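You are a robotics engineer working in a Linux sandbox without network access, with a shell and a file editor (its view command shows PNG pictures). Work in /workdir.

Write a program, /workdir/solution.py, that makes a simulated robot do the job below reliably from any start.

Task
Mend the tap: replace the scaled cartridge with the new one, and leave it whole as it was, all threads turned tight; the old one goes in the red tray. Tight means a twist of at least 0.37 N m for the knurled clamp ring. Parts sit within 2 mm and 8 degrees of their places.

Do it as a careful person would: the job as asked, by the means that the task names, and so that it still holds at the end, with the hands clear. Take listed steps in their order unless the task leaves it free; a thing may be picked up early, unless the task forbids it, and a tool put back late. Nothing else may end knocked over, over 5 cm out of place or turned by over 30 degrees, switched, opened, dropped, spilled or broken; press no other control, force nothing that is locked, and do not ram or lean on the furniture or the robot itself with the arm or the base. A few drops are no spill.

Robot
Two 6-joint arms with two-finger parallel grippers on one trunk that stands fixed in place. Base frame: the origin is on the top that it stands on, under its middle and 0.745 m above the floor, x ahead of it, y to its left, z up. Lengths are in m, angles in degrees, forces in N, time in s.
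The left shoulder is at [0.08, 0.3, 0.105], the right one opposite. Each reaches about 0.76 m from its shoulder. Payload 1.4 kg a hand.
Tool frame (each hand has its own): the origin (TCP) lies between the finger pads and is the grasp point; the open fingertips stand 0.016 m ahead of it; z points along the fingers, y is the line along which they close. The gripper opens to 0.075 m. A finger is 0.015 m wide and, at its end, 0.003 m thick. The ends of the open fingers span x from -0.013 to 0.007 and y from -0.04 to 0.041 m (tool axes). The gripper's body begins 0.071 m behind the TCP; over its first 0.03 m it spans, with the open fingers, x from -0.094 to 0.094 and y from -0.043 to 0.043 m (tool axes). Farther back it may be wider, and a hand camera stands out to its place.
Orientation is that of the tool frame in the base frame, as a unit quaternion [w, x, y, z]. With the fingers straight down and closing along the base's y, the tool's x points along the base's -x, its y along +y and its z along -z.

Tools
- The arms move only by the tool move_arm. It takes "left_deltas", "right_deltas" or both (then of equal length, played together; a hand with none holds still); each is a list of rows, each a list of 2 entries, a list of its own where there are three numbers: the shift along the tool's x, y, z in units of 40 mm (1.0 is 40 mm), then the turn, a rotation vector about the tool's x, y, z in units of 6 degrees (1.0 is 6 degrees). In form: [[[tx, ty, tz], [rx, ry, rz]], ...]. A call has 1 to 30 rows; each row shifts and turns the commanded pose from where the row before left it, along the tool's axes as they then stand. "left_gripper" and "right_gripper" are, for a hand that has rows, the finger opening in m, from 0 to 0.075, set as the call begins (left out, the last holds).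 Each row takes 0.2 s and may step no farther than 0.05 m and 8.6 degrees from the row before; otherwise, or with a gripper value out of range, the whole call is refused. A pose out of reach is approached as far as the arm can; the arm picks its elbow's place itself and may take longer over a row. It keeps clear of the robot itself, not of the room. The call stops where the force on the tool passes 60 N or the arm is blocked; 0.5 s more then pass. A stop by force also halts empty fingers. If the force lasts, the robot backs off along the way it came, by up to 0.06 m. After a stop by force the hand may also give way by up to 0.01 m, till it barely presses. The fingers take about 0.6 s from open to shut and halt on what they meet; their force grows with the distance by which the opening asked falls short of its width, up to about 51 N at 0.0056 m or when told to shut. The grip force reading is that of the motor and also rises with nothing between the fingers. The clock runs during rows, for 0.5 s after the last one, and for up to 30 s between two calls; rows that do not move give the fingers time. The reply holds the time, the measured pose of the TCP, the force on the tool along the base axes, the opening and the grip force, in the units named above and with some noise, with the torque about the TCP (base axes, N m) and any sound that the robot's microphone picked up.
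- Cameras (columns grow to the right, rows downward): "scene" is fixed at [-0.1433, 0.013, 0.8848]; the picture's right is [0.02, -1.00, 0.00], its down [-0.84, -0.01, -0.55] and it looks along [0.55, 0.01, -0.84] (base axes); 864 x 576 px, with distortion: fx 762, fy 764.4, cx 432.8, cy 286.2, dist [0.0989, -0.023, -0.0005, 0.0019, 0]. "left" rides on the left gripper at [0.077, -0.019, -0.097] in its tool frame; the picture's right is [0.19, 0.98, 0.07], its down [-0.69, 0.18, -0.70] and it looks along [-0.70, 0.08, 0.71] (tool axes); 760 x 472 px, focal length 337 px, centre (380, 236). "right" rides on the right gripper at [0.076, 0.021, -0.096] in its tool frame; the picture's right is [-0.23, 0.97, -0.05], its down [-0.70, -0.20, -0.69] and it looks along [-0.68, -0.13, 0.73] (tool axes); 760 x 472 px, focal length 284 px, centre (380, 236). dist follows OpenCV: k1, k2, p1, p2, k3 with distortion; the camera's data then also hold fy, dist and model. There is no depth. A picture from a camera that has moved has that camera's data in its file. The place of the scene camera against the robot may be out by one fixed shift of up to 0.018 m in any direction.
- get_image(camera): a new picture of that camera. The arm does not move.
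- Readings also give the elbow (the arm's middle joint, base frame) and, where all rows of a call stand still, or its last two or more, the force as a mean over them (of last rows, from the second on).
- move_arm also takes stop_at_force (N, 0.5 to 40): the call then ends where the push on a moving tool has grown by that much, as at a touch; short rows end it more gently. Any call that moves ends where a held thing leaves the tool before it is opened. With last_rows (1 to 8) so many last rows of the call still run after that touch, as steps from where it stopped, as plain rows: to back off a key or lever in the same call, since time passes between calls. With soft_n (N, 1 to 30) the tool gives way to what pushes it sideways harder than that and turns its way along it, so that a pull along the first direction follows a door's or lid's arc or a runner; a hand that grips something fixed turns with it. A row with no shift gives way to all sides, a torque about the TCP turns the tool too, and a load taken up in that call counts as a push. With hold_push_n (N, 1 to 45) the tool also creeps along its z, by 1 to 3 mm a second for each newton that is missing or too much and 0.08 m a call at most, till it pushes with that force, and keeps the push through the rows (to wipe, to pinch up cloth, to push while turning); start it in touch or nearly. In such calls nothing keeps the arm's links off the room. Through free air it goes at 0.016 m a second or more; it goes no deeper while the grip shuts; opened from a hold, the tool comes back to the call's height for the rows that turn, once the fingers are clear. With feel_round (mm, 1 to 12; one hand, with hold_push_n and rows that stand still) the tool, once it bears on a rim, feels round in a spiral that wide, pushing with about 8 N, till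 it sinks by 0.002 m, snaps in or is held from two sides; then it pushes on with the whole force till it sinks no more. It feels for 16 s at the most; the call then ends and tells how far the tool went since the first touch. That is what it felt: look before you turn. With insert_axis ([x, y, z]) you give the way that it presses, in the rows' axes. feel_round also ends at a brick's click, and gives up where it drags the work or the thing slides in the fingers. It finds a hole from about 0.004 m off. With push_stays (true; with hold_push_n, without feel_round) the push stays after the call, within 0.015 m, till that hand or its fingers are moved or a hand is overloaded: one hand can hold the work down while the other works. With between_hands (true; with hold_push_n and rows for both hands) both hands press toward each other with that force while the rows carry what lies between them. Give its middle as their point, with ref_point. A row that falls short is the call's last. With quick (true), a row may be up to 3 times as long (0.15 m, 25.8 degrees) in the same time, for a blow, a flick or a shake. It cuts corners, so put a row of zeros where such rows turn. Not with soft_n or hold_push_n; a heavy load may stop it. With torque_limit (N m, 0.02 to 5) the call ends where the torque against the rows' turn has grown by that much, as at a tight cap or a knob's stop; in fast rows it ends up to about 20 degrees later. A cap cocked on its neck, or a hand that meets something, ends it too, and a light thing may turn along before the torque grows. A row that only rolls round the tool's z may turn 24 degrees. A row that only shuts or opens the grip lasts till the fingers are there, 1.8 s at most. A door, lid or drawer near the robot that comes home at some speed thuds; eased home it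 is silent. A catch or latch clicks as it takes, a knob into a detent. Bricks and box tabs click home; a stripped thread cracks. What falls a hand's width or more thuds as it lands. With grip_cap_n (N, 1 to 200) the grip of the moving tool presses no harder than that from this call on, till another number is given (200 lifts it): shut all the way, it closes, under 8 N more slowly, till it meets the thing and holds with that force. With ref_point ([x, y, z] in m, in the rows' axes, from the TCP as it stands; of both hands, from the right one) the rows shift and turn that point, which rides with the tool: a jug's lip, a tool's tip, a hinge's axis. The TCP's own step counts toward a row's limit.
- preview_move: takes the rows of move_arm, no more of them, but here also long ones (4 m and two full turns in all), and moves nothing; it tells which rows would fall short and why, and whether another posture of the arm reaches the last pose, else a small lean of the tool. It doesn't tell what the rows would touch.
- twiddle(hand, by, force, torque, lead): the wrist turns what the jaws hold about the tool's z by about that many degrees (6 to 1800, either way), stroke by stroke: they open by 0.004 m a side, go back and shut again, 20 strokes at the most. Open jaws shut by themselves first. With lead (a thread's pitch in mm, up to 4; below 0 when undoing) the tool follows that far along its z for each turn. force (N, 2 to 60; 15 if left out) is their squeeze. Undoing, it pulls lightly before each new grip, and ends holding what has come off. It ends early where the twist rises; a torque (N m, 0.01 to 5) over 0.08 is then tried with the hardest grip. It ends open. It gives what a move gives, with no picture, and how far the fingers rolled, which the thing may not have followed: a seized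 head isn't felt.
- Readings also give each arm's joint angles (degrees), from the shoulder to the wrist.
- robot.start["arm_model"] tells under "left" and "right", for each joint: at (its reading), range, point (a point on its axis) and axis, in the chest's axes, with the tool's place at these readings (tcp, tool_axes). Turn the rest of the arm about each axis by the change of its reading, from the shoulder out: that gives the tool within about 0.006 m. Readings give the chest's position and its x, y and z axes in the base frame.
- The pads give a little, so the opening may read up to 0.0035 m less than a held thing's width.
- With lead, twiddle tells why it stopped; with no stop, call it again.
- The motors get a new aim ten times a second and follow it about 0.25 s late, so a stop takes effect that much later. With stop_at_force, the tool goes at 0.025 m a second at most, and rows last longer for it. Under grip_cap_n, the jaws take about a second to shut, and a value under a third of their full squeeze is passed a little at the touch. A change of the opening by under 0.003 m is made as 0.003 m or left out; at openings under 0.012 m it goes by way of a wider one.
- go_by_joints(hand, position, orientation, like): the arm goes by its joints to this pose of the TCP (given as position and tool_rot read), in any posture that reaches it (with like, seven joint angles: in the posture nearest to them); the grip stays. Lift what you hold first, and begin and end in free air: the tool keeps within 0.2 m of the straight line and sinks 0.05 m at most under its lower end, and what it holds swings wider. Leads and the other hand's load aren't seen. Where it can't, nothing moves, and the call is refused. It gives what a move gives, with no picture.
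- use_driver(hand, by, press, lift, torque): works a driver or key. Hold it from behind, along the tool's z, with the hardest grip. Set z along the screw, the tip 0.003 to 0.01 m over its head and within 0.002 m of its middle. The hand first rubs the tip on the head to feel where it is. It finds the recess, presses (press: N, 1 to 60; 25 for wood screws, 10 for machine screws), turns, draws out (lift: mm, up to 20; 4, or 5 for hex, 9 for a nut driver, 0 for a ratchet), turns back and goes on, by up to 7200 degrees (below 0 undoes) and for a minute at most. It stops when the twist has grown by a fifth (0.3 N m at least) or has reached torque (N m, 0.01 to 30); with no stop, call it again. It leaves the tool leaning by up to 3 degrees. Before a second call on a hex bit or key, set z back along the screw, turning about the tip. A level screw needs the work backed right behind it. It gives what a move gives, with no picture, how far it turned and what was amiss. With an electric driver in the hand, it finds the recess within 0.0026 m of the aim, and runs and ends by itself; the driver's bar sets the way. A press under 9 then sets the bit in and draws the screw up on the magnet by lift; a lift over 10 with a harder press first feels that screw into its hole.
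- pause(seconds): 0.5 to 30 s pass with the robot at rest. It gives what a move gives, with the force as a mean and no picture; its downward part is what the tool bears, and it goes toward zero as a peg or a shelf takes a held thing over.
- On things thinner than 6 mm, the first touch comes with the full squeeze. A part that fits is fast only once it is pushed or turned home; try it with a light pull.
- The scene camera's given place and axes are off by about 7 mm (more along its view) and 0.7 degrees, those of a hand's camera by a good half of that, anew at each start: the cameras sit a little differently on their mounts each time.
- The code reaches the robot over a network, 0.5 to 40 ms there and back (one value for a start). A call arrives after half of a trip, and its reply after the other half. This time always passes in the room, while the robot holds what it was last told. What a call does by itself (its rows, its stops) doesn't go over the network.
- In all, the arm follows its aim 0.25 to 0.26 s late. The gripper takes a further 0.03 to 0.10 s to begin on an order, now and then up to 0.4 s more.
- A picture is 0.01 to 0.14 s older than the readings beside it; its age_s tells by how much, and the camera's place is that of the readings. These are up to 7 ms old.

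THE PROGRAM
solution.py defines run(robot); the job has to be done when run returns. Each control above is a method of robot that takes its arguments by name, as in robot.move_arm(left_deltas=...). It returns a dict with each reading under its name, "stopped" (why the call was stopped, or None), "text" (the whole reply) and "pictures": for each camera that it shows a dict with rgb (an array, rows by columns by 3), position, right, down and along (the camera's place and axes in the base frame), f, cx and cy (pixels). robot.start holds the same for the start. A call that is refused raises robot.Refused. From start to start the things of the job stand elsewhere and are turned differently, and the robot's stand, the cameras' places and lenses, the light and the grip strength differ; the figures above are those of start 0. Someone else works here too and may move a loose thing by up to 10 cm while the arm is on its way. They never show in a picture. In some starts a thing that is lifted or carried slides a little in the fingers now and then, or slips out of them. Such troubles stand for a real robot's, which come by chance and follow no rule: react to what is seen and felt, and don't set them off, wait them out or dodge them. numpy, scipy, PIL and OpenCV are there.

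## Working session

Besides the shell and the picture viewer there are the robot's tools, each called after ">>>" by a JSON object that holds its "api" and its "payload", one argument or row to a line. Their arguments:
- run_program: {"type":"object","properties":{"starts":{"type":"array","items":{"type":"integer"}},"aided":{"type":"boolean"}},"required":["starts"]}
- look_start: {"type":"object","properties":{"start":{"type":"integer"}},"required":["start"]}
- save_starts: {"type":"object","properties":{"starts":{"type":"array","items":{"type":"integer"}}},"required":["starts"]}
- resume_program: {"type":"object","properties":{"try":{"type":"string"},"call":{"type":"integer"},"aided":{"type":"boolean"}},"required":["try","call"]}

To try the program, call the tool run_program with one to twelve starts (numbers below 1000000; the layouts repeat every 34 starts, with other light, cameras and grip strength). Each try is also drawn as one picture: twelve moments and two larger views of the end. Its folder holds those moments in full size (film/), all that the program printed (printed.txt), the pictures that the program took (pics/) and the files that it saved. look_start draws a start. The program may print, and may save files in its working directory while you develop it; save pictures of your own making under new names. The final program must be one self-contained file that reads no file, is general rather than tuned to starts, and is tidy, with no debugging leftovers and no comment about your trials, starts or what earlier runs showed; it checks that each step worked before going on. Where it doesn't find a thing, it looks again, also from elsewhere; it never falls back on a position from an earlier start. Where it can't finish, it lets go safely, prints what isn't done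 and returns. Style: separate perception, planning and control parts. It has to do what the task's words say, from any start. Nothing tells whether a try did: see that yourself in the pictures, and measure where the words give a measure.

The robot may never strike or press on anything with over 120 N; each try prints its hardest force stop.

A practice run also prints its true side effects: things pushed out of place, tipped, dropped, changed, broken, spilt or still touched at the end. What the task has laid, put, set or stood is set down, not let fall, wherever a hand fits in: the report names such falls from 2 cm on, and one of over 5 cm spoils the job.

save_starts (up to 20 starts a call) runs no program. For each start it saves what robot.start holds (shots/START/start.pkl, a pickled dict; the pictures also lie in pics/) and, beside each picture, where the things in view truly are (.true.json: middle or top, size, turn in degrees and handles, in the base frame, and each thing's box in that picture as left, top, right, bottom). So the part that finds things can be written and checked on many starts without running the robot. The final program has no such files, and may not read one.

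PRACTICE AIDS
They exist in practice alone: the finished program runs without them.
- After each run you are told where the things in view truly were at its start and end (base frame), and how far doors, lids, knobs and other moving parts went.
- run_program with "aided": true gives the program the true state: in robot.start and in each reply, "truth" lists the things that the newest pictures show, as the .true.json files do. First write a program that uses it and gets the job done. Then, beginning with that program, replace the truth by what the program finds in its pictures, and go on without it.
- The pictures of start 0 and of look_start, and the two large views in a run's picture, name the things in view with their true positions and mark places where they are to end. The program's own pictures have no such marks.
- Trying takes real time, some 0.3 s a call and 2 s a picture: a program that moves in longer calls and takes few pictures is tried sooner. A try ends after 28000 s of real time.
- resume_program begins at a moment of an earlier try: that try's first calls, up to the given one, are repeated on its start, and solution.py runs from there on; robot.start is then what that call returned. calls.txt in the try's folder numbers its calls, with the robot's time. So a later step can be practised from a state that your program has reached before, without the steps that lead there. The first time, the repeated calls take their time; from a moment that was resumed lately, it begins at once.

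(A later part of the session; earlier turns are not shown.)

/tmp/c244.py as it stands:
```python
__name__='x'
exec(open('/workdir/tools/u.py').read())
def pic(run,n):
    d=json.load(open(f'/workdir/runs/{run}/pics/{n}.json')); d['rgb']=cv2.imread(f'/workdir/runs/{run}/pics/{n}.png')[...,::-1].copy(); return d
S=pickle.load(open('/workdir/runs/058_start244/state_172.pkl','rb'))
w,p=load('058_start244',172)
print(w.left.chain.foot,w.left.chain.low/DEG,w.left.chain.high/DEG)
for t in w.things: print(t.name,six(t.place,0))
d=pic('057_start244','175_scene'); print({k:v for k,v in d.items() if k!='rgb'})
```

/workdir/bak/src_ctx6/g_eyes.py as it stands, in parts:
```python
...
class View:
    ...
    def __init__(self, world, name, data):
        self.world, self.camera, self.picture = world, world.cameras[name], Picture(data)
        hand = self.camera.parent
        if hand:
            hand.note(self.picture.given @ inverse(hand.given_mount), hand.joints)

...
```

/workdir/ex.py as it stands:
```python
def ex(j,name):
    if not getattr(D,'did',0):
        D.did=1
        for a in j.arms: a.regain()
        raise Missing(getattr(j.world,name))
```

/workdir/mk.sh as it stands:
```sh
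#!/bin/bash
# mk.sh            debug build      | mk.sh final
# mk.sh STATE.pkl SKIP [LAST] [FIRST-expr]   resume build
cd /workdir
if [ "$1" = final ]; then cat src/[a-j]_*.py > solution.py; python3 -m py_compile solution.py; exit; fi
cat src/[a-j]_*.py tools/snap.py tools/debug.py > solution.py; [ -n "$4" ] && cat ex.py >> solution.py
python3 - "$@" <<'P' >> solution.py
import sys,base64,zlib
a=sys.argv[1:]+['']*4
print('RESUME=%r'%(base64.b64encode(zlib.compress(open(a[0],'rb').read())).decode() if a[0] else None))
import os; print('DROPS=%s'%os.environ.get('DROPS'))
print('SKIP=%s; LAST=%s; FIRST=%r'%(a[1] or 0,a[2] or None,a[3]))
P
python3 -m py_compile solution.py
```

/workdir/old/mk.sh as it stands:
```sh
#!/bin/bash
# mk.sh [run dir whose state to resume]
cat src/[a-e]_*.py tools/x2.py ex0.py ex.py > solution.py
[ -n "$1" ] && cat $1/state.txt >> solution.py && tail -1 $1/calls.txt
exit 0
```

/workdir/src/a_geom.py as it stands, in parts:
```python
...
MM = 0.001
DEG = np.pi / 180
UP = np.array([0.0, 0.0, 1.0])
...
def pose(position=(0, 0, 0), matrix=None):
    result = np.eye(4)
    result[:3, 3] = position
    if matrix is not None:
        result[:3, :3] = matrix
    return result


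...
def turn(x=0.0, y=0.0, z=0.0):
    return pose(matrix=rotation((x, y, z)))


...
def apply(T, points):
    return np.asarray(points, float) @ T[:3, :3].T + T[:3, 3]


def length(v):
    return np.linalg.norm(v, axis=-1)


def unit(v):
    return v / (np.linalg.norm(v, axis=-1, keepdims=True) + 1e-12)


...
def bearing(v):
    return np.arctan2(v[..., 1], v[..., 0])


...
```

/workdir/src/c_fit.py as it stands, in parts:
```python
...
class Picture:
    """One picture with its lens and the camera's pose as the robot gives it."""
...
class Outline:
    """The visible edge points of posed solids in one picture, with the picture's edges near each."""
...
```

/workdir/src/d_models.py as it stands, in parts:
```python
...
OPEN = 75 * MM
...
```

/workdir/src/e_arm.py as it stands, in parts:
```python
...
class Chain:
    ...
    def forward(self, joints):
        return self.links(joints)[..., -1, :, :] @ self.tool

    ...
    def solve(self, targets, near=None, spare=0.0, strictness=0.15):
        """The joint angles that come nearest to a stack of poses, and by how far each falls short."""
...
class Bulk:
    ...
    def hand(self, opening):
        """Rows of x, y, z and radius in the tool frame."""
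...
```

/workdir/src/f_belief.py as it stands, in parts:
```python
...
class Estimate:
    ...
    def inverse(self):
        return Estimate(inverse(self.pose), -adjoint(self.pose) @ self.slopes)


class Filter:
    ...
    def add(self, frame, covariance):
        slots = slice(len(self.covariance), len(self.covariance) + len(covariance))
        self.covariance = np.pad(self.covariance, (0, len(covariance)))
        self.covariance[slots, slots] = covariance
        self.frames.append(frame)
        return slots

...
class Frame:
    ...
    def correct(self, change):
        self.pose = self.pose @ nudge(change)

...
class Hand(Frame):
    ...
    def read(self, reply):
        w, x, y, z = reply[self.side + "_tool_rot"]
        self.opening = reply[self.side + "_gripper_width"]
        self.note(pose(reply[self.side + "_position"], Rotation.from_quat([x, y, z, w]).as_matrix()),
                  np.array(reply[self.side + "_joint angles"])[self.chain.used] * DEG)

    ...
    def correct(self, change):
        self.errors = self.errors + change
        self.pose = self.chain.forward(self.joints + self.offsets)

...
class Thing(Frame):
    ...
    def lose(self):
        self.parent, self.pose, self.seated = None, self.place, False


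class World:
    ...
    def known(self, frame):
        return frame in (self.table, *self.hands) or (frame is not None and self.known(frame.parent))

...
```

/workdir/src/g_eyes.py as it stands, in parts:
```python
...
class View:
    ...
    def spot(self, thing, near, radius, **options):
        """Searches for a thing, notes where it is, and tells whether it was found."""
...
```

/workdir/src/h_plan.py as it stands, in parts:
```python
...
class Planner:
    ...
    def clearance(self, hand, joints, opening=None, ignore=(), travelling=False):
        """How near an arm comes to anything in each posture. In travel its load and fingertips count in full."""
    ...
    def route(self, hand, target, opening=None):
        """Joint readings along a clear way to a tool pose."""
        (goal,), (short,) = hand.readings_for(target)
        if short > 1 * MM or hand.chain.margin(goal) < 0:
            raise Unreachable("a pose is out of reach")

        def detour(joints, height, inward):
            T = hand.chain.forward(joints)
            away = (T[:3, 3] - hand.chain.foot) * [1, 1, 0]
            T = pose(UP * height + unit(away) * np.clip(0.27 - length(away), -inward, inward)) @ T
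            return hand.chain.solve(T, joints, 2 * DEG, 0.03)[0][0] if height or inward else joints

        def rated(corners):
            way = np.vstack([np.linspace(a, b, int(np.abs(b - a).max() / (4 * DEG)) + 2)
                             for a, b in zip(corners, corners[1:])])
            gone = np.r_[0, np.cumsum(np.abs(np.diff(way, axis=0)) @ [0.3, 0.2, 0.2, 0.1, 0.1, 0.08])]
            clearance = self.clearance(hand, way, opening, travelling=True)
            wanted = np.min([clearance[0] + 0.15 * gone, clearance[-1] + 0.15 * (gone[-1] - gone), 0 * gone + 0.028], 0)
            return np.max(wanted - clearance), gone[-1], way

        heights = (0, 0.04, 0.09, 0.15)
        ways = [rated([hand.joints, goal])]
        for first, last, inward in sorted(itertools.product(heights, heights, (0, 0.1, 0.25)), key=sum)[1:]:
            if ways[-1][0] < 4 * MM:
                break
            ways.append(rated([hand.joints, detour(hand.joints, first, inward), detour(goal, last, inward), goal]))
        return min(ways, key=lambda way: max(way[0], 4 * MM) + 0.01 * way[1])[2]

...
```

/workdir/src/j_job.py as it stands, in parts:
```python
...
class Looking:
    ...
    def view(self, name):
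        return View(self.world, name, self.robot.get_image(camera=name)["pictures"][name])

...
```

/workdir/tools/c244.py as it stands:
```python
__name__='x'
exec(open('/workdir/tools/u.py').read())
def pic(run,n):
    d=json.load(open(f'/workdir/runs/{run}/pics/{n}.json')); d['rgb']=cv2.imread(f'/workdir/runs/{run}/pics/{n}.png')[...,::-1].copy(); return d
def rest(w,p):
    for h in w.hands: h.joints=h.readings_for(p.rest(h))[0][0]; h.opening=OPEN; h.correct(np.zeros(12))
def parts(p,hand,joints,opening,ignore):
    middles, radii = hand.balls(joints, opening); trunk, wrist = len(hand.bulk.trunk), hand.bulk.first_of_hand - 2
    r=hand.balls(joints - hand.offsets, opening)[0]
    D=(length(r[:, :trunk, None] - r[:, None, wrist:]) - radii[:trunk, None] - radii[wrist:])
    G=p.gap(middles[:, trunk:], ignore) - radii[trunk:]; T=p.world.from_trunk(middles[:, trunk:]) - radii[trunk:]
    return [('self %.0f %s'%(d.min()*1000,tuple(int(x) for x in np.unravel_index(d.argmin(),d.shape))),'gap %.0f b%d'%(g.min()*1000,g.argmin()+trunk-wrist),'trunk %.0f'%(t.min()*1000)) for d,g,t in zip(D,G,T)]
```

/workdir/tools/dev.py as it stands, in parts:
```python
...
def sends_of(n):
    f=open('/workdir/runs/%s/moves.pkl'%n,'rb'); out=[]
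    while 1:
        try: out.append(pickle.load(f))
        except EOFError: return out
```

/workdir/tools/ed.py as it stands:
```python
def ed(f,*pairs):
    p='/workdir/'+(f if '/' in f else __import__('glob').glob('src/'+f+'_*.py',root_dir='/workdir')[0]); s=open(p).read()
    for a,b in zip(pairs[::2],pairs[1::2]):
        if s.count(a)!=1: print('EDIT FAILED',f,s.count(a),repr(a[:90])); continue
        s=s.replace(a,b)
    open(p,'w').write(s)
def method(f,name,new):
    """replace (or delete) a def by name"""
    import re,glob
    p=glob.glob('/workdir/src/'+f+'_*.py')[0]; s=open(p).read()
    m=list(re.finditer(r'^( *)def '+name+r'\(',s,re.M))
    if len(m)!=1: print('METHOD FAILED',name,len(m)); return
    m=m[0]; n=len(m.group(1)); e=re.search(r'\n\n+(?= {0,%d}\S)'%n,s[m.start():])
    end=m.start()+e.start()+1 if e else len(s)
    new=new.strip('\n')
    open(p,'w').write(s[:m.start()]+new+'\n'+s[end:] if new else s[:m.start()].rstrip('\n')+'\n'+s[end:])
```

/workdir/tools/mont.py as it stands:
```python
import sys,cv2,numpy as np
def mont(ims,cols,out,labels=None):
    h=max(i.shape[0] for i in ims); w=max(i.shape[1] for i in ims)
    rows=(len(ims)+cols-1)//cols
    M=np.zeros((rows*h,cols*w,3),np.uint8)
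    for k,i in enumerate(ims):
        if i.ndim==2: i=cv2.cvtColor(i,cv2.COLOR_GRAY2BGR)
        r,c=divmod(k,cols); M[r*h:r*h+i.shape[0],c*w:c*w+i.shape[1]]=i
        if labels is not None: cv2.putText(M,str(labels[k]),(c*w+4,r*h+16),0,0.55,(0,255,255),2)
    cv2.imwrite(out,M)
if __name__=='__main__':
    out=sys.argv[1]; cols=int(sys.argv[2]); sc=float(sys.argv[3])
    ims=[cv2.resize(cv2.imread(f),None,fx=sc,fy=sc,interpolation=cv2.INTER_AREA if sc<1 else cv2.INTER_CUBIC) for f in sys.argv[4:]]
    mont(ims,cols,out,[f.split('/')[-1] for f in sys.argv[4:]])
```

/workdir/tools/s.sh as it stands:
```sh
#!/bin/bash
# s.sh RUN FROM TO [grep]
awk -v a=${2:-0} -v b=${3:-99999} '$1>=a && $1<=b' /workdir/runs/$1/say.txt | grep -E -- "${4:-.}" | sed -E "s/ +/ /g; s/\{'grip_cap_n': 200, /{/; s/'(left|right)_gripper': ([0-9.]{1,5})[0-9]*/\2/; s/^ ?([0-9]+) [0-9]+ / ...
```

```bash
cd /workdir && W=150 tools/s.sh 064_start68 218 283 | grep -vE 'see . (tap|grey|red|clamp|dome|lever|old|leaf)|>rest|go_b|>get_clear|>push_on|>fetch|>taker|>recover|bear m' | head -80;  W=150 tools/s.sh 064_start68 362 400 | grep -E 'new cart' | head -24
```

```text
218 l 1 [333.0 50.8 201.0] w8.4 g50 F [4 -3 1] Tz0.03 
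218 !! TEST DROP new cartridge ['put_on', 'line_up']
219 l 2 {0.075} [332.8 50.8 202.0] w74.6 g0 F [-0 1 -0] Tz-0.01 
220 l 1 {0.0} [334.1 50.6 203.1] w8.2 g51 F [-1 0 -0] Tz-0.06 
222 !! TROUBLE Stopped test drop
223 l 4 [333.7 51.7 237.0] w8.2 g51 F [-1 1 -3] Tz0.00 
224 r 1 [319.8 34.4 34.3] w0.0 g39 F [-1 -0 -1] Tz-0.02 
225 r 5 [302.8 -3.9 78.3] w0.0 g39 F [2 2 -1] Tz-0.02 
226 r 13 {0.075} [308.6 -395.9 206.3] w74.6 g0 F [-0 1 -2] Tz-0.01 
227 l 10 [308.4 384.3 210.0] w8.2 g51 F [1 -1 0] Tz0.01 
227 >put_on new cartridge
227 >pick_up new cartridge _ choose_grip
227 >hold_tap
228 r 12 {0.0} [294.2 -23.7 87.8] w0.0 g37 F [-2 -2 1] Tz0.05 
230 r 6 [314.4 24.8 40.4] w0.0 g37 F [-0 -2 0] Tz0.00 
232 r 6 [321.3 34.9 33.0] w0.0 g37 F [-1 -2 2] Tz0.02 
233 r 12 [312.4 33.8 21.1] w0.0 g36 F [2 3 21] Tz0.13 
233 >line_up new cartridge 0
234 l 10 [368.5 234.0 219.6] w0.0 g37 F [0 0 -1] Tz-0.02 !! stopped in row 5 (left hand): the held thing left the tool; the commanded pose is now the 
236 !! TROUBLE Dropped the new cartridge slipped out of the fingers
237 r 1 [320.9 38.6 34.4] w0.0 g37 F [0 0 -0] Tz-0.01 
238 r 5 [306.0 -0.2 78.2] w0.0 g37 F [1 2 -0] Tz-0.02 
239 r 13 {0.075} [308.2 -394.9 206.8] w74.9 g0 F [2 0 1] Tz-0.01 
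240 l 5 {0.075} [310.9 381.4 211.6] w74.9 g0 F [-1 -2 -2] Tz0.03 
240 >seek new cartridge _ 0.25
241 search scene new cartridge 0.56 [376 311 2 108 40 115]
241 see s new cartridge 0.65/0.65 n179 d[-4.2 -4.6 4.0 -0.8 0 -3.1] err[-37 8 5 -124]
241 >inspect new cartridge
242 l 8 {0.075} [424.3 332.5 82.3] w74.9 g0 F [-1 -0 -1] Tz0.04 
243 search left new cartridge 0.54 [369 308 13 36 88 43]
243 see l new cartridge 0.65/0.65 n204 d[0.1 0 0 0.0 -0.1 0.0] err[-47 3 21 140]
244 l 11 {0.075} [431.8 308.4 95.2] w74.9 g0 F [2 -0 1] Tz0.06 
245 search left new cartridge 0.50 [368 307 12 42 85 54]
245 see l new cartridge 0.61/0.61 n278 d[0 1.3 0.9 -1.9 0.1 -0.6] err[-48 2 21 153]
245 >put_on new cartridge
245 >pick_up new cartridge _ choose_grip
246 l 17 {0.075} [311.7 381.0 207.1] w74.9 g0 F [2 0 2] Tz-0.08 
246 >grasp left new cartridge grip_anyhow
247 l 7 {0.075} [409.2 330.9 73.2] w74.9 g0 F [-6 -2 -1] Tz0.02 
248 see l new cartridge 0.55/0.57 n209 d[2.7 -1.8 -7.1 2.1 -0.2 -2.2] err[-49 2 21 150]
249 l 1 [403.2 330.7 67.5] w74.9 g0 F [-3 -2 -1] Tz0.04 
250 l 3 {0.061} [403.4 319.6 39.8] w61.0 g0 F [1 1 -0] Tz0.00 
251 see l new cartridge 0.63/0.64 n210 d[0.1 -0.4 -2.8 0.7 -0.1 -1.2] err[-49 2 21 149]
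252 l 2 [403.1 312.2 27.4] w61.0 g0 F [-0 -0 0] Tz-0.01 
252 >close_on left new cartridge _
253 l 1 {0.0} [402.2 310.7 25.3] w33.8 g51 F [-0 -1 -0] Tz0.01 
254 l 4 [404.4 310.8 65.1] w33.8 g51 F [-5 -1 -3] Tz-0.02 
254 >park left new cartridge left
254 >set_down left new cartridge _
255 l 28 [387.3 256.1 115.8] w0.0 g36 F [0 -0 -0] Tz0.02 !! stopped in row 5 (left hand): the held thing left the tool; the commanded pose is now the 
257 !! TROUBLE Dropped the new cartridge slipped out of the fingers
258 l 8 {0.075} [307.6 381.1 205.8] w74.6 g0 F [1 -1 0] Tz-0.01 
258 >seek new cartridge _ 0.25
259 search scene new cartridge 0.12 [445 216 -3 0 0 143]
260 l 5 {0.075} [200.9 278.5 211.9] w74.6 g0 F [1 -1 3] Tz0.07 
261 search left new cartridge 0.14 [406 233 38 78 60 78]
262 search scene new cartridge 0.12 [445 216 -3 -0 -0 -159]
263 l 5 {0.075} [310.4 382.8 209.1] w74.6 g0 F [-1 -1 -0] Tz0.03 
264 r 14 {0.075} [333.3 81.5 205.2] w74.9 g0 F [-1 -2 -1] Tz0.00 
265 search right new cartridge 0.13 [480 271 31 78 109 75]
266 search scene new cartridge 0.15 [133 130 35 84 94 76]
267 r 14 {0.075} [302.6 -398.9 203.9] w74.9 g0 F [2 0 1] Tz-0.04 
268 l 5 {0.075} [172.0 319.2 210.3] w74.6 g0 F [0 2 1] Tz-0.02 
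269 search left new cartridge 0.14 [310 148 46 89 -28 -19]
270 search scene new cartridge 0.16 [139 124 21 75 112 84]
271 l 5 {0.075} [311.9 379.9 203.0] w74.6 g0 F [-1 -0 -2] Tz-0.06 
272 r 16 {0.075} [385.4 70.3 176.5] w74.9 g0 F [2 3 2] Tz0.01 
273 search right new cartridge 0.21 [518 285 22 123 -78 -100]
274 search scene new cartridge 0.16 [135 131 29 76 97 74]
275 r 14 {0.075} [300.6 -397.0 206.0] w74.9 g0 F [3 -1 3] Tz0.01 
276 l 15 {0.075} [343.5 46.0 211.7] w74.6 g0 F [2 -1 3] Tz0.00 
277 search left new cartridge 0.22 [288 -247 21 118 -0 6]
278 search scene new cartridge 0.23 [481 434 23 -157 -24 -58]
279 l 15 {0.075} [311.1 380.6 210.1] w74.6 g0 F [1 0 1] Tz-0.01 
280 r 8 {0.075} [199.6 -200.1 218.4] w74.9 g0 F [1 -2 -1] Tz0.03 
281 search right new cartridge 0.13 [264 61 35 18 57 107]
282 search scene new cartridge 0.16 [142 131 13 78 106 82]
282 !! TROUBLE Trouble the new cartridge cannot be found
283 r 8 {0.075} [307.8 -396.0 200.6] w74.9 g0 F [0 1 1] Tz-0.01 
283 >seek new cartridge _ 0.25
362 >seek new cartridge _ 0.25
363 search scene new cartridge 0.56 [399 281 8 29 89 49]
363 see s new cartridge 0.66/0.66 n185 d[4.4 -4.6 4.4 -0.7 -0.4 0.9] err[-39 7 10 141]
363 >inspect new cartridge
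365 search left new cartridge 0.44 [395 278 16 98 54 111]
365 see l new cartridge 0.64/0.63 n197 d[0 -0.7 0.1 -0.6 0 -0.3] err[-48 3 23 -135]
367 search left new cartridge 0.59 [395 279 15 90 62 105]
367 see l new cartridge 0.62/0.62 n193 d[-1.1 -1.9 0.6 -0.9 0.2 0.4] err[-47 4 20 -143]
367 >push_on new cartridge
367 >put_on new cartridge
367 >fetch new cartridge
367 >pick_up new cartridge _ choose_grip
367 >taker_of new cartridge _
368 >grasp left new cartridge grip_anyhow
370 see l new cartridge 0.60/0.59 n188 d[-0.5 -0.4 -6.6 0.7 -1.0 0.1] err[-47 4 21 -143]
373 see l new cartridge 0.50/0.51 n186 d[-0.6 -0.3 -1.4 0.1 -0.1 0.0] err[-47 4 21 -143]
374 >close_on left new cartridge _
376 >park left new cartridge left
376 >set_down left new cartridge _
379 see l new cartridge 0.61/0.65 n220 d[1.8 0.5 -1.1 0.1 -1.2 -0.8] held[23.4 0.6 15.9 -2.3 78.5 -1.9]
385 >inspect new cartridge
387 search left new cartridge 0.53 [173 70 11 85 -71 -110]
387 see l new cartridge 0.63/0.64 n315 d[0 0 0.1 -0.1 -0.1 0.2] err[17 -11 23 147]
389 search left new cartridge 0.63 [173 71 13 9 -91 -46]
```

View /workdir/runs/064_start68/film.png

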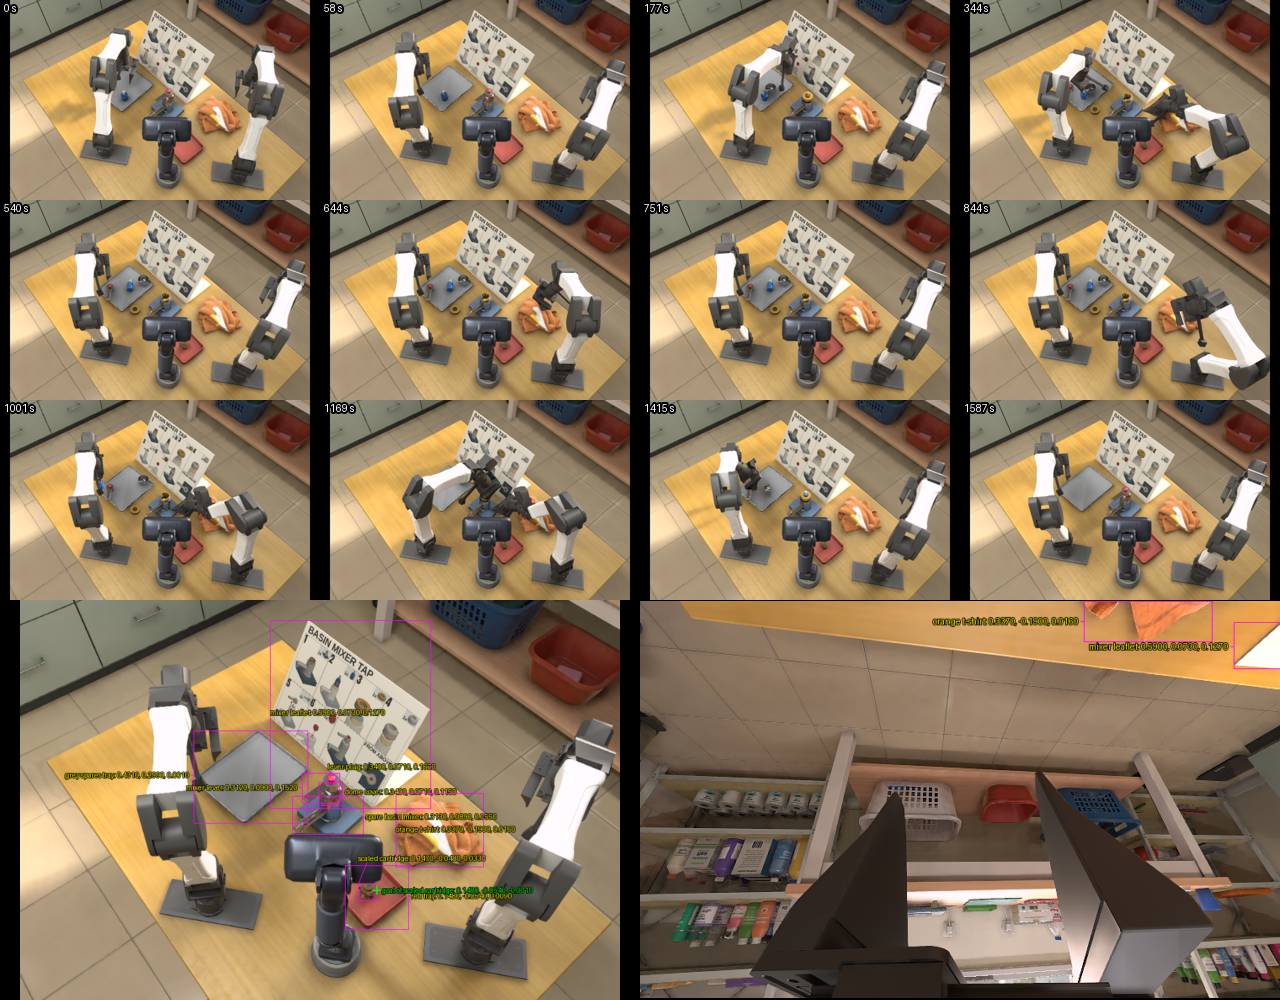

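```bash
cd /workdir && cat src/g_eyes.py; cat tools/dev.py | head -50
```

```text
# ======================================================================================
# Perception, part 3: following and finding things in one picture
# ======================================================================================

class View:
    """One picture, read with the help of what is believed, and adding to it."""
    ENOUGH_POINTS, PLENTY_OF_POINTS, SURE = 40, 80, 0.29

    def __init__(self, world, name, data):
        self.world, self.camera, self.picture, self.confirmed = world, world.cameras[name], Picture(data), set()
        hand = self.camera.parent
        if hand:
            hand.note(self.picture.given @ inverse(hand.given_mount), hand.joints)

    def shape(self, thing):
        """The solids of a thing and of its seated parts, with their poses in its frame."""
        return [(solid, member.within(thing)) for member in self.world.members(thing) for solid in member.model.solids]

    def others(self, thing):
        """The solids of everything else that is known, with their poses in the camera frame."""
        from_base, members = inverse(self.camera.place), self.world.members(thing)
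        solids = [(solid, from_base @ other.place) for other in self.world.things
                  if other not in members and self.world.known(other) for solid in other.model.bulk]
        for hand in self.world.hands:
            solids += [(solid, from_base @ hand.place) for solid in hand_solids(hand.opening)]
            balls = list(zip(*hand.balls()))
            balls = balls[:len(hand.bulk.trunk)] if hand.camera is self.camera else balls
            solids += [(Ball(middle, radius), from_base) for middle, radius in balls if radius > 10 * MM]
        return solids

    def screens(self, thing, T, spare=0.05):
        """The solids that may hide a thing which is at T in the camera frame."""
        def cone(solid, place):
            middle = apply(place @ solid.frame, solid.centre)
            return unit(middle), np.arcsin(min(solid.radius / length(middle), 1))

        rays, widths = map(np.array, zip(*(cone(solid, T @ own) for solid, own in self.shape(thing))))
        return [screen for screen, (ray, width) in ((screen, cone(*screen)) for screen in self.others(thing))
                if (np.arccos(np.clip(rays @ ray, -1, 1)) < widths + width + spare).any()]

    def scene(self, thing, T):
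        shape, screens = self.shape(thing), self.screens(thing, T)
        return Scene(self.picture, lambda numbers: [(solid, T @ nudge(numbers) @ own) for solid, own in shape], screens)

    def prior(self, thing, seen):
        """The doubt about where a thing is seen, with what the model and the lens may be off by."""
        distance, roughness = length(seen.pose[:3, 3]) / MM, thing.model.roughness
        along_ray = swing(UP, inverse(seen.pose)[:3, 3])
        shifts = np.array([0.0007, 0.0007, 0.004]) * distance
        turns = 0.15 + 0.1 * distance / (thing.model.size / MM + 30)
        return self.world.filter.spread(seen) + doubt(shifts * roughness, turns * roughness, along_ray)

    def check_mount(self):
        """Finds how a hand's camera sits, from the fingers in its picture."""
        seen = self.camera.parent.seen_from(self.camera)
        solids, prior = hand_solids(self.camera.parent.opening, 1.0), self.world.filter.spread(seen) + doubt(0.15, 0.1)
        fit = best_fit(Scene(self.picture, lambda numbers: [(s, seen.pose @ nudge(numbers)) for s in solids]), prior)
        if fit.support > 0.25:
            self.world.filter.update(seen, prior, fit.numbers, fit.covariance)

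    def upset(self, thing):
        """How a thing may have been moved unseen: by a slide in the fingers, or by a push on the table."""
        if thing.parent in self.world.hands:
            return doubt((3, 0.3, 4), (1, 7, 1.5), inverse(thing.pose))
        if thing.parent is self.world.tap:
            return doubt((1, 1, 4), 3)
        return doubt((9, 9, 2), (1, 1, 7), pose(matrix=thing.place[:3, :3].T))

    def follow(self, thing, needed=0.28):
        """Refines a thing's pose. Tells whether it is there, or None if too little of it would show."""
        seen = thing.seen_from(self.camera)
        scene, prior, upset = self.scene(thing, seen.pose), self.prior(thing, seen), self.upset(thing)
        shown = len(scene.outline(np.zeros(6)).index)
        if shown < self.ENOUGH_POINTS:
            return None
        fit, moved = best_fit(scene, prior, 2), best_fit(scene, prior + upset)
        was_moved = moved.merit > 1.15 * fit.merit + 4 and moved.support > 1.1 * fit.support
        if shown < self.PLENTY_OF_POINTS and (was_moved or fit.support < needed):
            return None
        if was_moved:
            fit, prior = moved, prior + upset
        if fit.support < needed:
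            return False
        if was_moved:
            thing.loosen(upset)
        self.world.filter.update(seen, prior, fit.numbers, fit.covariance)
        self.confirmed.add(thing)
        return True

    def unexplained(self, thing):
        """The same view, without the arms and without the edges of the known things other than this one."""
        for other in self.world.things:
            if other.parent is self.world.table and other is not thing and other not in self.confirmed:
                self.follow(other)
        from_base, view = inverse(self.camera.place), copy.copy(self)
        balls = [(apply(T, solid.centre), solid.radius + 6 * MM) for solid, T in self.others(thing)
                 if isinstance(solid, Ball)]
        for other in filter(self.world.known, self.world.things):
            if other not in self.world.members(thing):
                outline = Outline(self.picture, [(solid, from_base @ other.place) for solid in other.model.solids])
                balls += [(point, min(1 + other.model.roughness, 5.5) * MM) for point in outline.points]
        view.picture = self.picture.without(*map(np.array, zip(*balls)))
        return view

    def hints(self, thing, clue, near, radius, dismissed, count=4):
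        """Positions on the table where the picture has a patch like the clue that no known thing explains."""
        (colour, size, middle), cell = clue, 4 * MM
        x, y = np.meshgrid(np.arange(0.0, 0.72, cell), np.arange(-0.5, 0.76, cell), indexing="ij")
        grid = np.dstack([x, y, 0 * x + self.world.table.position[2]])
        distance = length((grid - near)[..., :2])
        if isinstance(thing.model, Part):
            grid[..., 2] = self.world.floor(grid)
        points = apply(inverse(self.camera.place), grid + UP * middle[2])
        pixels = self.picture.project(points)
        shown = self.picture.shows(pixels) & (points[..., 2] > 0.03) & (distance < radius + size + 0.1)
        if isinstance(thing.model, Part):
            height = self.camera.position[2] - grid[shown][:, 2:] - 2 * MM
            screens = self.others(thing) + [(solid, inverse(self.camera.place)) for solid in MAST]
            shown[shown] = ~hidden(points[shown] * height / (height - middle[2] + 2 * MM), screens)
            shown = ndimage.binary_erosion(shown)
        if colour:
            value = tint(self.picture.sample(pixels), colour)
        else:
            value = length(self.picture.sample(pixels, self.picture.field(None, 1.5)))

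        def blurred(image, radius):
            return cv2.GaussianBlur((image * shown).astype(np.float32), (0, 0), radius / cell)

        around = blurred(value, size + 0.04) / (blurred(1.0, size + 0.04) + 1e-3)
        contrast = blurred(value - around, 0.55 * size) / np.sqrt(blurred(1.0, 0.55 * size) + 0.05)
        peaks = (contrast == ndimage.maximum_filter(contrast, int(1.5 * size / cell) + 3)) & (contrast > 0.015)
        peaks &= np.all([distance < radius, *(length((grid - spot)[..., :2]) > 1.2 * size for spot in dismissed),
                         self.world.from_trunk(grid) > 0.3 * size], 0)
        return list(grid[peaks][np.argsort(-(contrast * np.exp(-2 * (distance / radius) ** 2))[peaks])[:count]])

    def scan(self, thing, clue, hint, attitudes):
        """For each attitude, the pose around a hint at which the thing's outline lies best on edges, with its score."""
        (_, size, middle), from_base, eye = clue, inverse(self.camera.place), self.camera.position
        ray, span = hint + UP * middle[2] - eye, 0.7 * size + 8 * MM
        pixel = length(ray) / self.picture.focal[0]
        steps = np.linspace(-span, span, int(np.clip(span / pixel / 1.4, 7, 25)))
        blur = max(2.0, round((steps[1] - steps[0]) / pixel * 0.7))
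        moves = np.array([(x, y, 0) for x in steps for y in steps])
        shape, screens, found = self.shape(thing), self.screens(thing, from_base @ pose(hint)), []
        for attitude in attitudes:
            place = attitude @ pose(-middle)
            place = pose(eye + ray * (hint[2] - thing.model.lowest(place) - eye[2]) / ray[2]) @ place
            outline = Outline(self.picture, [(solid, from_base @ place @ own) for solid, own in shape], screens)
            chosen = np.arange(len(outline.index))[::len(outline.index) // 130 + 1]
            if len(outline.index) >= self.ENOUGH_POINTS:
                pixels = self.picture.project(outline.points[chosen] + (moves @ from_base[:3, :3].T)[:, None])
                scores = outline.all_round(outline.rough_scores(pixels, chosen, blur) * blur, chosen)
                found.append((scores.max() * len(chosen) / (len(chosen) + 20), pose(moves[scores.argmax()]) @ place))
        return sorted(found, key=lambda item: -item[0])

    def judge(self, thing, guess):
        """Fits a thing around a guess. Gives how sure that find is, its pose, and how many edges it explains."""
        standing = tilt(guess) < DEG
        self.world.stand(thing, guess, doubt((4, 4, 1.5), (0.3, 0.3, 6)) if standing else doubt(6, 10))
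        seen = thing.seen_from(self.camera)
        near_ray = doubt((4, 4, 40), 20, swing(UP, inverse(seen.pose)[:3, 3]))
        scene = self.scene(thing, seen.pose)
        fit = best_fit(scene, inverse(inverse(self.prior(thing, seen)) + inverse(near_ray)), 2)
        whole = sum(len(rows) for rows in edge_rows(scene.solids(fit.numbers))) * 0.25
        sureness = fit.all_round * min(1, fit.count / whole) ** 0.5
        if standing:
            return sureness, guess @ turn(z=fit.numbers[5]), fit.merit
        return 0.93 * sureness, guess @ nudge(fit.numbers), fit.merit

    def search(self, thing, near, radius, dismissed=(), upright=False):
        """Looks for a thing around a position, or with no radius right there. Gives the surest find."""
        model, world, before, loose = thing.model, self.world, thing.place, isinstance(thing.model, Part)
        if radius > 2 * model.size:
            leads = [(clue, hint) for clue in model.clues for hint in self.hints(thing, clue, near, radius, dismissed)]
        else:
            steps, floor = {-0.6 * radius, 0, 0.6 * radius}, world.floor(near) if loose else world.table.position[2]
            leads = [(model.clues[0], np.r_[near[:2] + (x, y), floor]) for x in steps for y in steps]
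        finds = [(0.0, before, 0.0)]
        for level, each, most in ((True, 2, 7), (False, 6, 10))[:2 - upright]:
            attitudes = [attitude for attitude in model.attitudes() if (tilt(attitude) < DEG) == level]
            guesses = [guess for lead in leads for guess in self.scan(thing, *lead, attitudes)[:each]]
            finds += [self.judge(thing, guess) for _, guess in sorted(guesses, key=lambda item: -item[0])[:most]]
        if loose and not upright:
            best, spins = max(finds, key=lambda find: find[0])[1], range(-60, 61, 12) if model.period else [0]
            finds += [self.judge(thing, best @ turn(z=spin * DEG)) for spin in spins]
        thing.parent, thing.pose = None, before
        enough = np.inf if loose else max(self.SURE, 0.72 * max(find[0] for find in finds))
        return max(finds, key=lambda find: (min(find[0], enough), find[2]))[:2]

    def spot(self, thing, near, radius, **options):
        """Searches for a thing, notes where it is, and tells whether it was found."""
        world = self.world
        sureness, place = self.unexplained(thing).search(thing, near, radius, **options)
        if sureness < self.SURE:
            return False
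        world.stand(thing, place, doubt(8, 6) if tilt(place) > DEG else doubt((20, 20, 0.7), (0.2, 0.2, 6)))
        if not self.follow(thing):
            thing.lose()
        return world.known(thing)

    def spot_leaflet(self):
        """The leaflet, which the arms have to keep clear of, stands behind the tap and the spares."""
        leaflet, fronts = self.world.leaflet, np.array([self.world.tap.position, self.world.grey_tray.position])
        if self.spot(leaflet, fronts.mean(0) + [0.23, 0, 0], 0.22):
            if apply(inverse(leaflet.place), fronts)[:, 1].max() > -0.11:
                leaflet.lose()

    def spot_on_tap(self, part):
        """Tells whether a lost part hangs on the tap, and if so notes how."""
        tap, before, view, finds = self.world.tap, part.place, self.unexplained(part), []
        for perch, slack in part.model.perches(heading(part.within(tap))):
            part.attach(tap, perch, doubt((slack, slack, 3), 1 + 2 * slack, pose(part.model.middle)))
            seen = part.seen_from(self.camera)
            fit = best_fit(view.scene(part, seen.pose), self.prior(part, seen), 2)
            finds.append((fit.all_round * fit.count / (fit.count + 15), part.pose @ nudge(fit.numbers)))
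        sureness, there = max(finds, key=lambda find: find[0])
        part.attach(tap, there, doubt(2, 3))
        if sureness < self.SURE or not self.follow(part):
            part.parent, part.pose = None, before
        return self.world.known(part)

    def key_scores(self, part, headings):
        """How well the picture bears out each heading of a standing cartridge, by its stem and its lug."""
        T = part.within(self.camera)
        body, *marks = part.model.solids
        screens, scores = self.screens(part, T) + [(body, T)], []
        for angle in headings - heading(part.place):
            outline = Outline(self.picture, [(solid, T @ turn(z=angle)) for solid in marks], screens)
            if not len(outline.index):
                return np.zeros(len(headings))
            outline.search(3)
            agreement = np.minimum((outline.score * np.exp(-0.5 * (outline.found / 1.3) ** 2)).max(1), 1)
            scores.append(np.sum(agreement - 0.25))
        return np.array(scores)
import sys,pickle,glob,json,os,time
sys.path.insert(0,'/workdir/tools')
for _f in sorted(glob.glob('/workdir/src/[a-y]_*.py')): exec(compile(open(_f).read(),_f,'exec'))
from mont import mont
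np.set_printoptions(precision=2,suppress=True,linewidth=170)
def overlay(pic,solids,sc=3,pad=25,roi=None,flip=True,size=None):
    o=Outline(pic,solids)
    if roi is None:
        px=o.pixels if len(o.pixels) else np.array([[0,0],[pic.width,pic.height]])
        x0,y0=np.maximum(px.min(0)-pad,0).astype(int); x1,y1=np.minimum(px.max(0)+pad,[pic.width,pic.height]).astype(int)
    else: x0,y0,x1,y1=roi
    if size: sc=size/max(x1-x0,y1-y0)
    im=cv2.resize(pic.rgb[y0:y1,x0:x1,::-1].astype(np.uint8),None,fx=sc,fy=sc,interpolation=cv2.INTER_CUBIC)
    for p,r in zip(o.pixels,o.rim):
        q=((p-[x0,y0]+0.5)*sc-0.5)*16
        cv2.circle(im,(int(q[0]),int(q[1])),14,(0,255,0) if r else (255,0,255),-1,cv2.LINE_AA,4)
    return np.ascontiguousarray(im[::-1,::-1]) if flip else im
def q2T(p,q): return pose(p,Rotation.from_quat([q[1],q[2],q[3],q[0]]).as_matrix())
def loadlog(run):
    """list of dicts: cam, pic, reading(last)"""
    L=pickle.load(open(sorted(glob.glob(f'/workdir/runs/{run}/log.pkl')+glob.glob(f'/workdir/runs/{run}_*/log.pkl'))[0],'rb')); out=[]; last=None
    for tag,r in L:
        if 'left_position' in r: last=r
        for c,p in r.get('pictures',{}).items():
            out.append(dict(tag=tag,cam=c,pic=Picture(p),read=last,truth=r.get('truth'),
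                tool=q2T(last[c+'_position'],last[c+'_tool_rot']) if c!='scene' else None))
    return out,L
def mm(T):
    s=as_six(T); return np.r_[s[:3]*1000,s[3:]/DEG]
def bundle(items,g0,gs,rounds=((10,6),(6,3),(3,2),(2,),(2,)),verbose=True,minsup=0.0):
    """items: list of (scene(g,l), local spread). g0 dict name->value, gs dict/number sigma (same units)."""
    names=list(g0); g=np.array([g0[n] for n in names],float); gi=g.copy()
    sg=np.array([gs.get(n,gs.get('*')) if isinstance(gs,dict) else gs for n in names],float)
    loc=[None]*len(items); D=lambda v:dict(zip(names,v))
    for reaches in rounds:
        H=np.diag(1/sg**2); b=-(g-gi)/sg**2; sups=[]
        for i,(sc,sp) in enumerate(items):
            f=Fit(lambda l:sc(D(g),l),np.diag(np.square(sp)),reaches,loc[i]); loc[i]=f.numbers; sups.append(f.support)
            if f.support<minsup: continue
            outs=[Outline(p,s) for p,s in sc(D(g),f.numbers)]; J=[]
            n=len(f.numbers)
            for k in range(n+len(g)):
                d=np.zeros(n+len(g)); d[k]=1e-5 if k<n else 0.01
                v=sc(D(g+d[n:]),f.numbers+d[:n])
                J.append(np.concatenate([o.offsets(x[1]) for o,x in zip(outs,v)])/d[k])
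            J=np.array(J).T; J[np.abs(J)>1e5]=0
            r=reaches[-1]
            for o in outs: o.search(r)
            found,score,w=(np.concatenate([getattr(o,a) for o in outs]) for a in ('found','score','weight'))
            s=max(0.45*r,0.6); m=score*np.exp(-0.5*(found/s)**2); sh=m/(m.sum(1,keepdims=True)+0.2); t=w/(5*(0.7*s)**2)
```

```bash
cd /workdir && export OMP_NUM_THREADS=1 OPENBLAS_NUM_THREADS=1; grep -n "class Run" -A32 tools/dev.py | cut -c1-200; W=150 tools/s.sh 064_start68 240 365 'see s (dome|grey|lever|clamp)' | awk 'NR<=12 || NR>=1000'; W=150 tools/s.sh 064_start68 360 365 'see s (dome|grey|lever|clamp)'
```

```text
97:class Run:
98-    def __init__(s,name):
99-        L=stream(f'/workdir/runs/{name}/looks.pkl'); s.start=L[0]; s.looks={l['call']:l for l in L[1:]}; s.w=World(s.start); s.name=name
100-    def data(s,call):
101-        l=s.looks[call]; return dict(l['pic'],rgb=cv2.imdecode(l['pic']['png'],1))
102-    def view(s,call):
103-        l=s.looks[call]; restore(s.w,l['state']); return View(s.w,l['cam'],s.data(call))
104-    def show(s,call,follow=(),size=520,things=None,hand=True,roi=None,raw=False):
105-        v=s.view(call); w=s.w
106-        for n in follow: v.follow(getattr(w,n))
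107-        fb=inverse(v.camera.place); th=[getattr(w,n) for n in things] if things else [t for t in w.things if w.known(t)]
108-        so=[(x,fb@t.place) for t in th for x in t.model.solids]
109-        if roi is None and things:
110-            px=Outline(v.picture,so).pixels
111-            if len(px): c=(px.min(0)+px.max(0))/2; h=(px.max(0)-px.min(0)).max()/2+30; roi=[int(x) for x in (*np.maximum(c-h,0),*np.minimum(c+h,[v.picture.width,v.picture.height]))]
112-        if hand and v.camera.parent: so+=[(x,fb@v.camera.parent.place) for x in hand_solids(v.camera.parent.opening,1.0)]
113-        if roi is None: roi=(0,0,v.picture.width,v.picture.height)
114-        if raw: so=[(so[0][0],shift(z=-1))]
115-        return overlay(v.picture,so,roi=roi,size=size,flip=v.camera.parent is not None)
116-def moves_of(name,skip=('plug',)):
117-    r=Run(name); last={}
118-    for c,l in r.looks.items():
119-        for t in l['truth'] or []:
120-            if 'centre' in t and not any(k in t['name'] for k in skip):
121-                p=np.array(t['centre']); n=t['name']
122-                if n in last and length(p-last[n][1])>0.004 and p[2]<0.06 and last[n][1][2]<0.06 or (n in last and 'leaflet' in n and length(p-last[n][1])>0.004): print(name,last[n][0],'->',c,n,np
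123-                last[n]=(c,p)
124-def sends_of(n):
125-    f=open('/workdir/runs/%s/moves.pkl'%n,'rb'); out=[]
126-    while 1:
127-        try: out.append(pickle.load(f))
128-        except EOFError: return out
241 see s grey tray 0.78/0.78 n316 d[0.0 0 0 0 0.0 -0.0] err[-12 11 -3 1]
241 see s clamp ring 0.75/0.75 n207 d[-0.7 0.3 0.1 0 0 0.0] err[-14 6 -2 -0]
241 see s dome False 0.10/0.17 n310 d[0 0 0.0 0 0 0.0] err[-70 45 32 0]
241 see s lever 0.61/0.61 n296 d[-0.1 -0.1 -0.2 0 0 0.1] err[-14 9 -2 1]
259 see s grey tray 0.74/0.74 n314 d[0.0 0 0 0 0.0 -0.0] err[-14 10 -3 1]
259 see s clamp ring 0.75/0.75 n207 d[0.1 0 0 0 0.0 -0.0] err[-14 7 -2 -0]
259 see s dome False 0.22/0.22 n315 d[0 0 0 0 0 0.0] err[-80 65 31 -0]
259 see s lever 0.62/0.62 n296 d[-0.1 -0.1 0 0 0 0.0] err[-16 10 -2 1]
262 see s grey tray 0.71/0.71 n249 d[0.0 0 -0.1 0 0 -0.0] err[-14 10 -2 1]
262 see s clamp ring 0.76/0.76 n207 d[0.0 0 0.0 0 0 0.0] err[-14 7 -2 -0]
262 see s dome 0.29/0.29 n227 d[-0.1 0 -0.5 0.3 0.2 0.1] err[-80 65 32 -0]
262 see s lever None n0 d[0.0 0 0.0 0 0 -0.0] err[-16 10 -1 1]
361 see s grey tray 0.74/0.74 n311 d[0.0 0 0 0 0 0.0] err[-14 11 -2 0]
361 see s clamp ring 0.75/0.75 n207 d[0 0 0.0 0 0 -0.0] err[-14 9 -1 0]
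361 see s dome False 0.17/0.22 n308 d[0.0 0 0.0 0 0 0.0] err[-84 85 39 -0]
361 see s lever 0.63/0.63 n296 d[0 0 0 0 0 0.0] err[-15 12 -1 0]
363 see s grey tray 0.74/0.74 n311 d[0.0 0 0 0 0 0.0] err[-14 11 -2 0]
363 see s clamp ring 0.75/0.75 n207 d[0 0 0.0 0 0 -0.0] err[-14 9 -1 0]
363 see s dome False 0.17/0.21 n308 d[0.0 0 0.0 0 0 0.0] err[-84 85 39 -0]
363 see s lever 0.62/0.63 n296 d[0 0 0 0 0 0.0] err[-15 12 -1 0]
```

```bash
cd /workdir && export OMP_NUM_THREADS=1 OPENBLAS_NUM_THREADS=1; cat > /tmp/e.py <<'E'
exec(open('tools/ed.py').read())
ed('g',"""        self.world, self.camera, self.picture, self.confirmed = world, world.cameras[name], Picture(data), set()
""","""        self.world, self.camera, self.picture = world, world.cameras[name], Picture(data)
        self.confirmed, self.missed = set(), set()
""",
'''    def others(self, thing):
        """The solids of everything else that is known, with their poses in the camera frame."""
        from_base, members = inverse(self.camera.place), self.world.members(thing)
        solids = [(solid, from_base @ other.place) for other in self.world.things
                  if other not in members and self.world.known(other) for solid in other.model.bulk]
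''','''    def besides(self, thing):
        """The other things that are known, unless this picture has shown them to be gone."""
        return [other for other in filter(self.world.known, self.world.things)
                if other not in (*self.world.members(thing), *self.missed)]

    def others(self, thing):
        """The solids of the other things and of the arms, with their poses in the camera frame."""
        from_base = inverse(self.camera.place)
        solids = [(solid, from_base @ other.place) for other in self.besides(thing) for solid in other.model.bulk]
''',
"""        if fit.support < needed:
            return False
""","""        if fit.support < needed:
            self.missed.add(thing)
            return False
""",
"""        for other in filter(self.world.known, self.world.things):
            if other not in self.world.members(thing):
                outline = Outline(self.picture, [(solid, from_base @ other.place) for solid in other.model.solids])
                balls += [(point, min(1 + other.model.roughness, 5.5) * MM) for point in outline.points]
""","""        for other in self.besides(thing):
            outline = Outline(self.picture, [(solid, from_base @ other.place) for solid in other.model.solids])
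            balls += [(point, min(1 + other.model.roughness, 5.5) * MM) for point in outline.points]
""")
E
python3 /tmp/e.py; cat > /tmp/a.py <<'E'
exec(open('/workdir/tools/c244.py').read())
r=Run('064_start68')
for c in (259,261,262,265):
    v=r.view(c); w=r.w
    print(c,v.spot(w.new,w.new.position,0.3),w.new.middle)
# routes in 66
r=Run('064_start66'); S=sends_of('064_start66')
v=r.view(199); w=r.w; p=Planner(w)
for c in (201,213):
    s=[x for x in S if x['call']==c][0]
    w.left.joints=s['q0']; w.left.correct(np.zeros(12)); T=w.left.chain.forward(s['q']+w.left.offsets); w.old.lose()
    t=time.time(); way=p.route(w.left,T,OPEN); cl=p.clearance(w.left,way,OPEN,travelling=True)*1000
    print(c,time.time()-t,cl.round())
E
python3 /tmp/a.py
```

```text
259 True [ 0.44  0.29 -0.01]
261 True [0.43 0.28 0.01]
262 False [0.38 0.26 0.1 ]
265 True [0.42 0.29 0.01]
201 0.5101375579833984 [156. 167. 177. 187. 187. 187. 182. 167. 153. 139. 125. 113. 100.  87.  76.  66.  57.  52.  62.  66.  66.  40.  22.  14.  -1.   5.  11.]
213 0.5373518466949463 [ 30.  18.   4.  -3.  -8.  -7.   1.  -1.  16.  16.  22.   5.  12.  23.  36.  50.  65.  80.  96. 111. 127. 142. 158. 157. 157. 157.]
```

```bash
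cd /workdir && export OMP_NUM_THREADS=1 OPENBLAS_NUM_THREADS=1; cat > /tmp/e.py <<'E'
exec(open('tools/ed.py').read())
ed('h','''        def detour(joints, height, inward):
            T = hand.chain.forward(joints)
            away = (T[:3, 3] - hand.chain.foot) * [1, 1, 0]
            T = pose(UP * height + unit(away) * np.clip(0.27 - length(away), -inward, inward)) @ T
            return hand.chain.solve(T, joints, 2 * DEG, 0.03)[0][0] if height or inward else joints
''','''        def detour(joints, height, inward, aside):
            T = hand.chain.forward(joints)
            away = (T[:3, 3] - hand.chain.foot) * [1, 1, 0]
            change = apply(turn(z=bearing(away)), np.r_[np.clip(0.27 - length(away), -inward, inward), aside, height])
            return hand.chain.solve(pose(change) @ T, joints, 2 * DEG, 0.03)[0][0] if change.any() else joints
''',
'''        for first, last, inward in sorted(itertools.product(heights, heights, (0, 0.1, 0.25)), key=sum)[1:]:
            if ways[-1][0] < 4 * MM:
                break
            ways.append(rated([hand.joints, detour(hand.joints, first, inward), detour(goal, last, inward), goal]))
''','''        detours = sorted(itertools.product(heights, heights, (0, 0.1)), key=sum)
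        for aside, (first, last, inward) in list(itertools.product((0, -0.08, 0.08), detours))[1:]:
            if ways[-1][0] < 4 * MM:
                break
            corners = detour(hand.joints, first, inward, aside), detour(goal, last, inward, aside)
            ways.append(rated([hand.joints, *corners, goal]))
''')
E
python3 /tmp/e.py; sed -i 's/for c in (259,261,262,265)/for c in ()/' /tmp/a.py; python3 /tmp/a.py
```

```text
201 0.4303169250488281 [156. 158. 154. 142. 130. 119. 119. 106.  95.  87.  78.  61.  46.  35.  45.  35.  45.  57.  57.  59.  53.  47.  42.  37.  33.  30.  28.  24.  20.  16.  11.]
213 1.1710593700408936 [ 30.  27.  23.  25.  30.  33.  38.  47.  58.  65.  65.  38.  29.  39.  28.  37.  52.  68.  85. 102. 108. 112. 117. 117. 129. 140. 152. 158. 157.]
```

```bash
cd /workdir && export OMP_NUM_THREADS=1 OPENBLAS_NUM_THREADS=1 && cp -r src bak/src_ctx13b && DROPS="(0.03,3,('lever','dome','clamp','old','new'))" ./mk.sh
```

```text
(no output)
```

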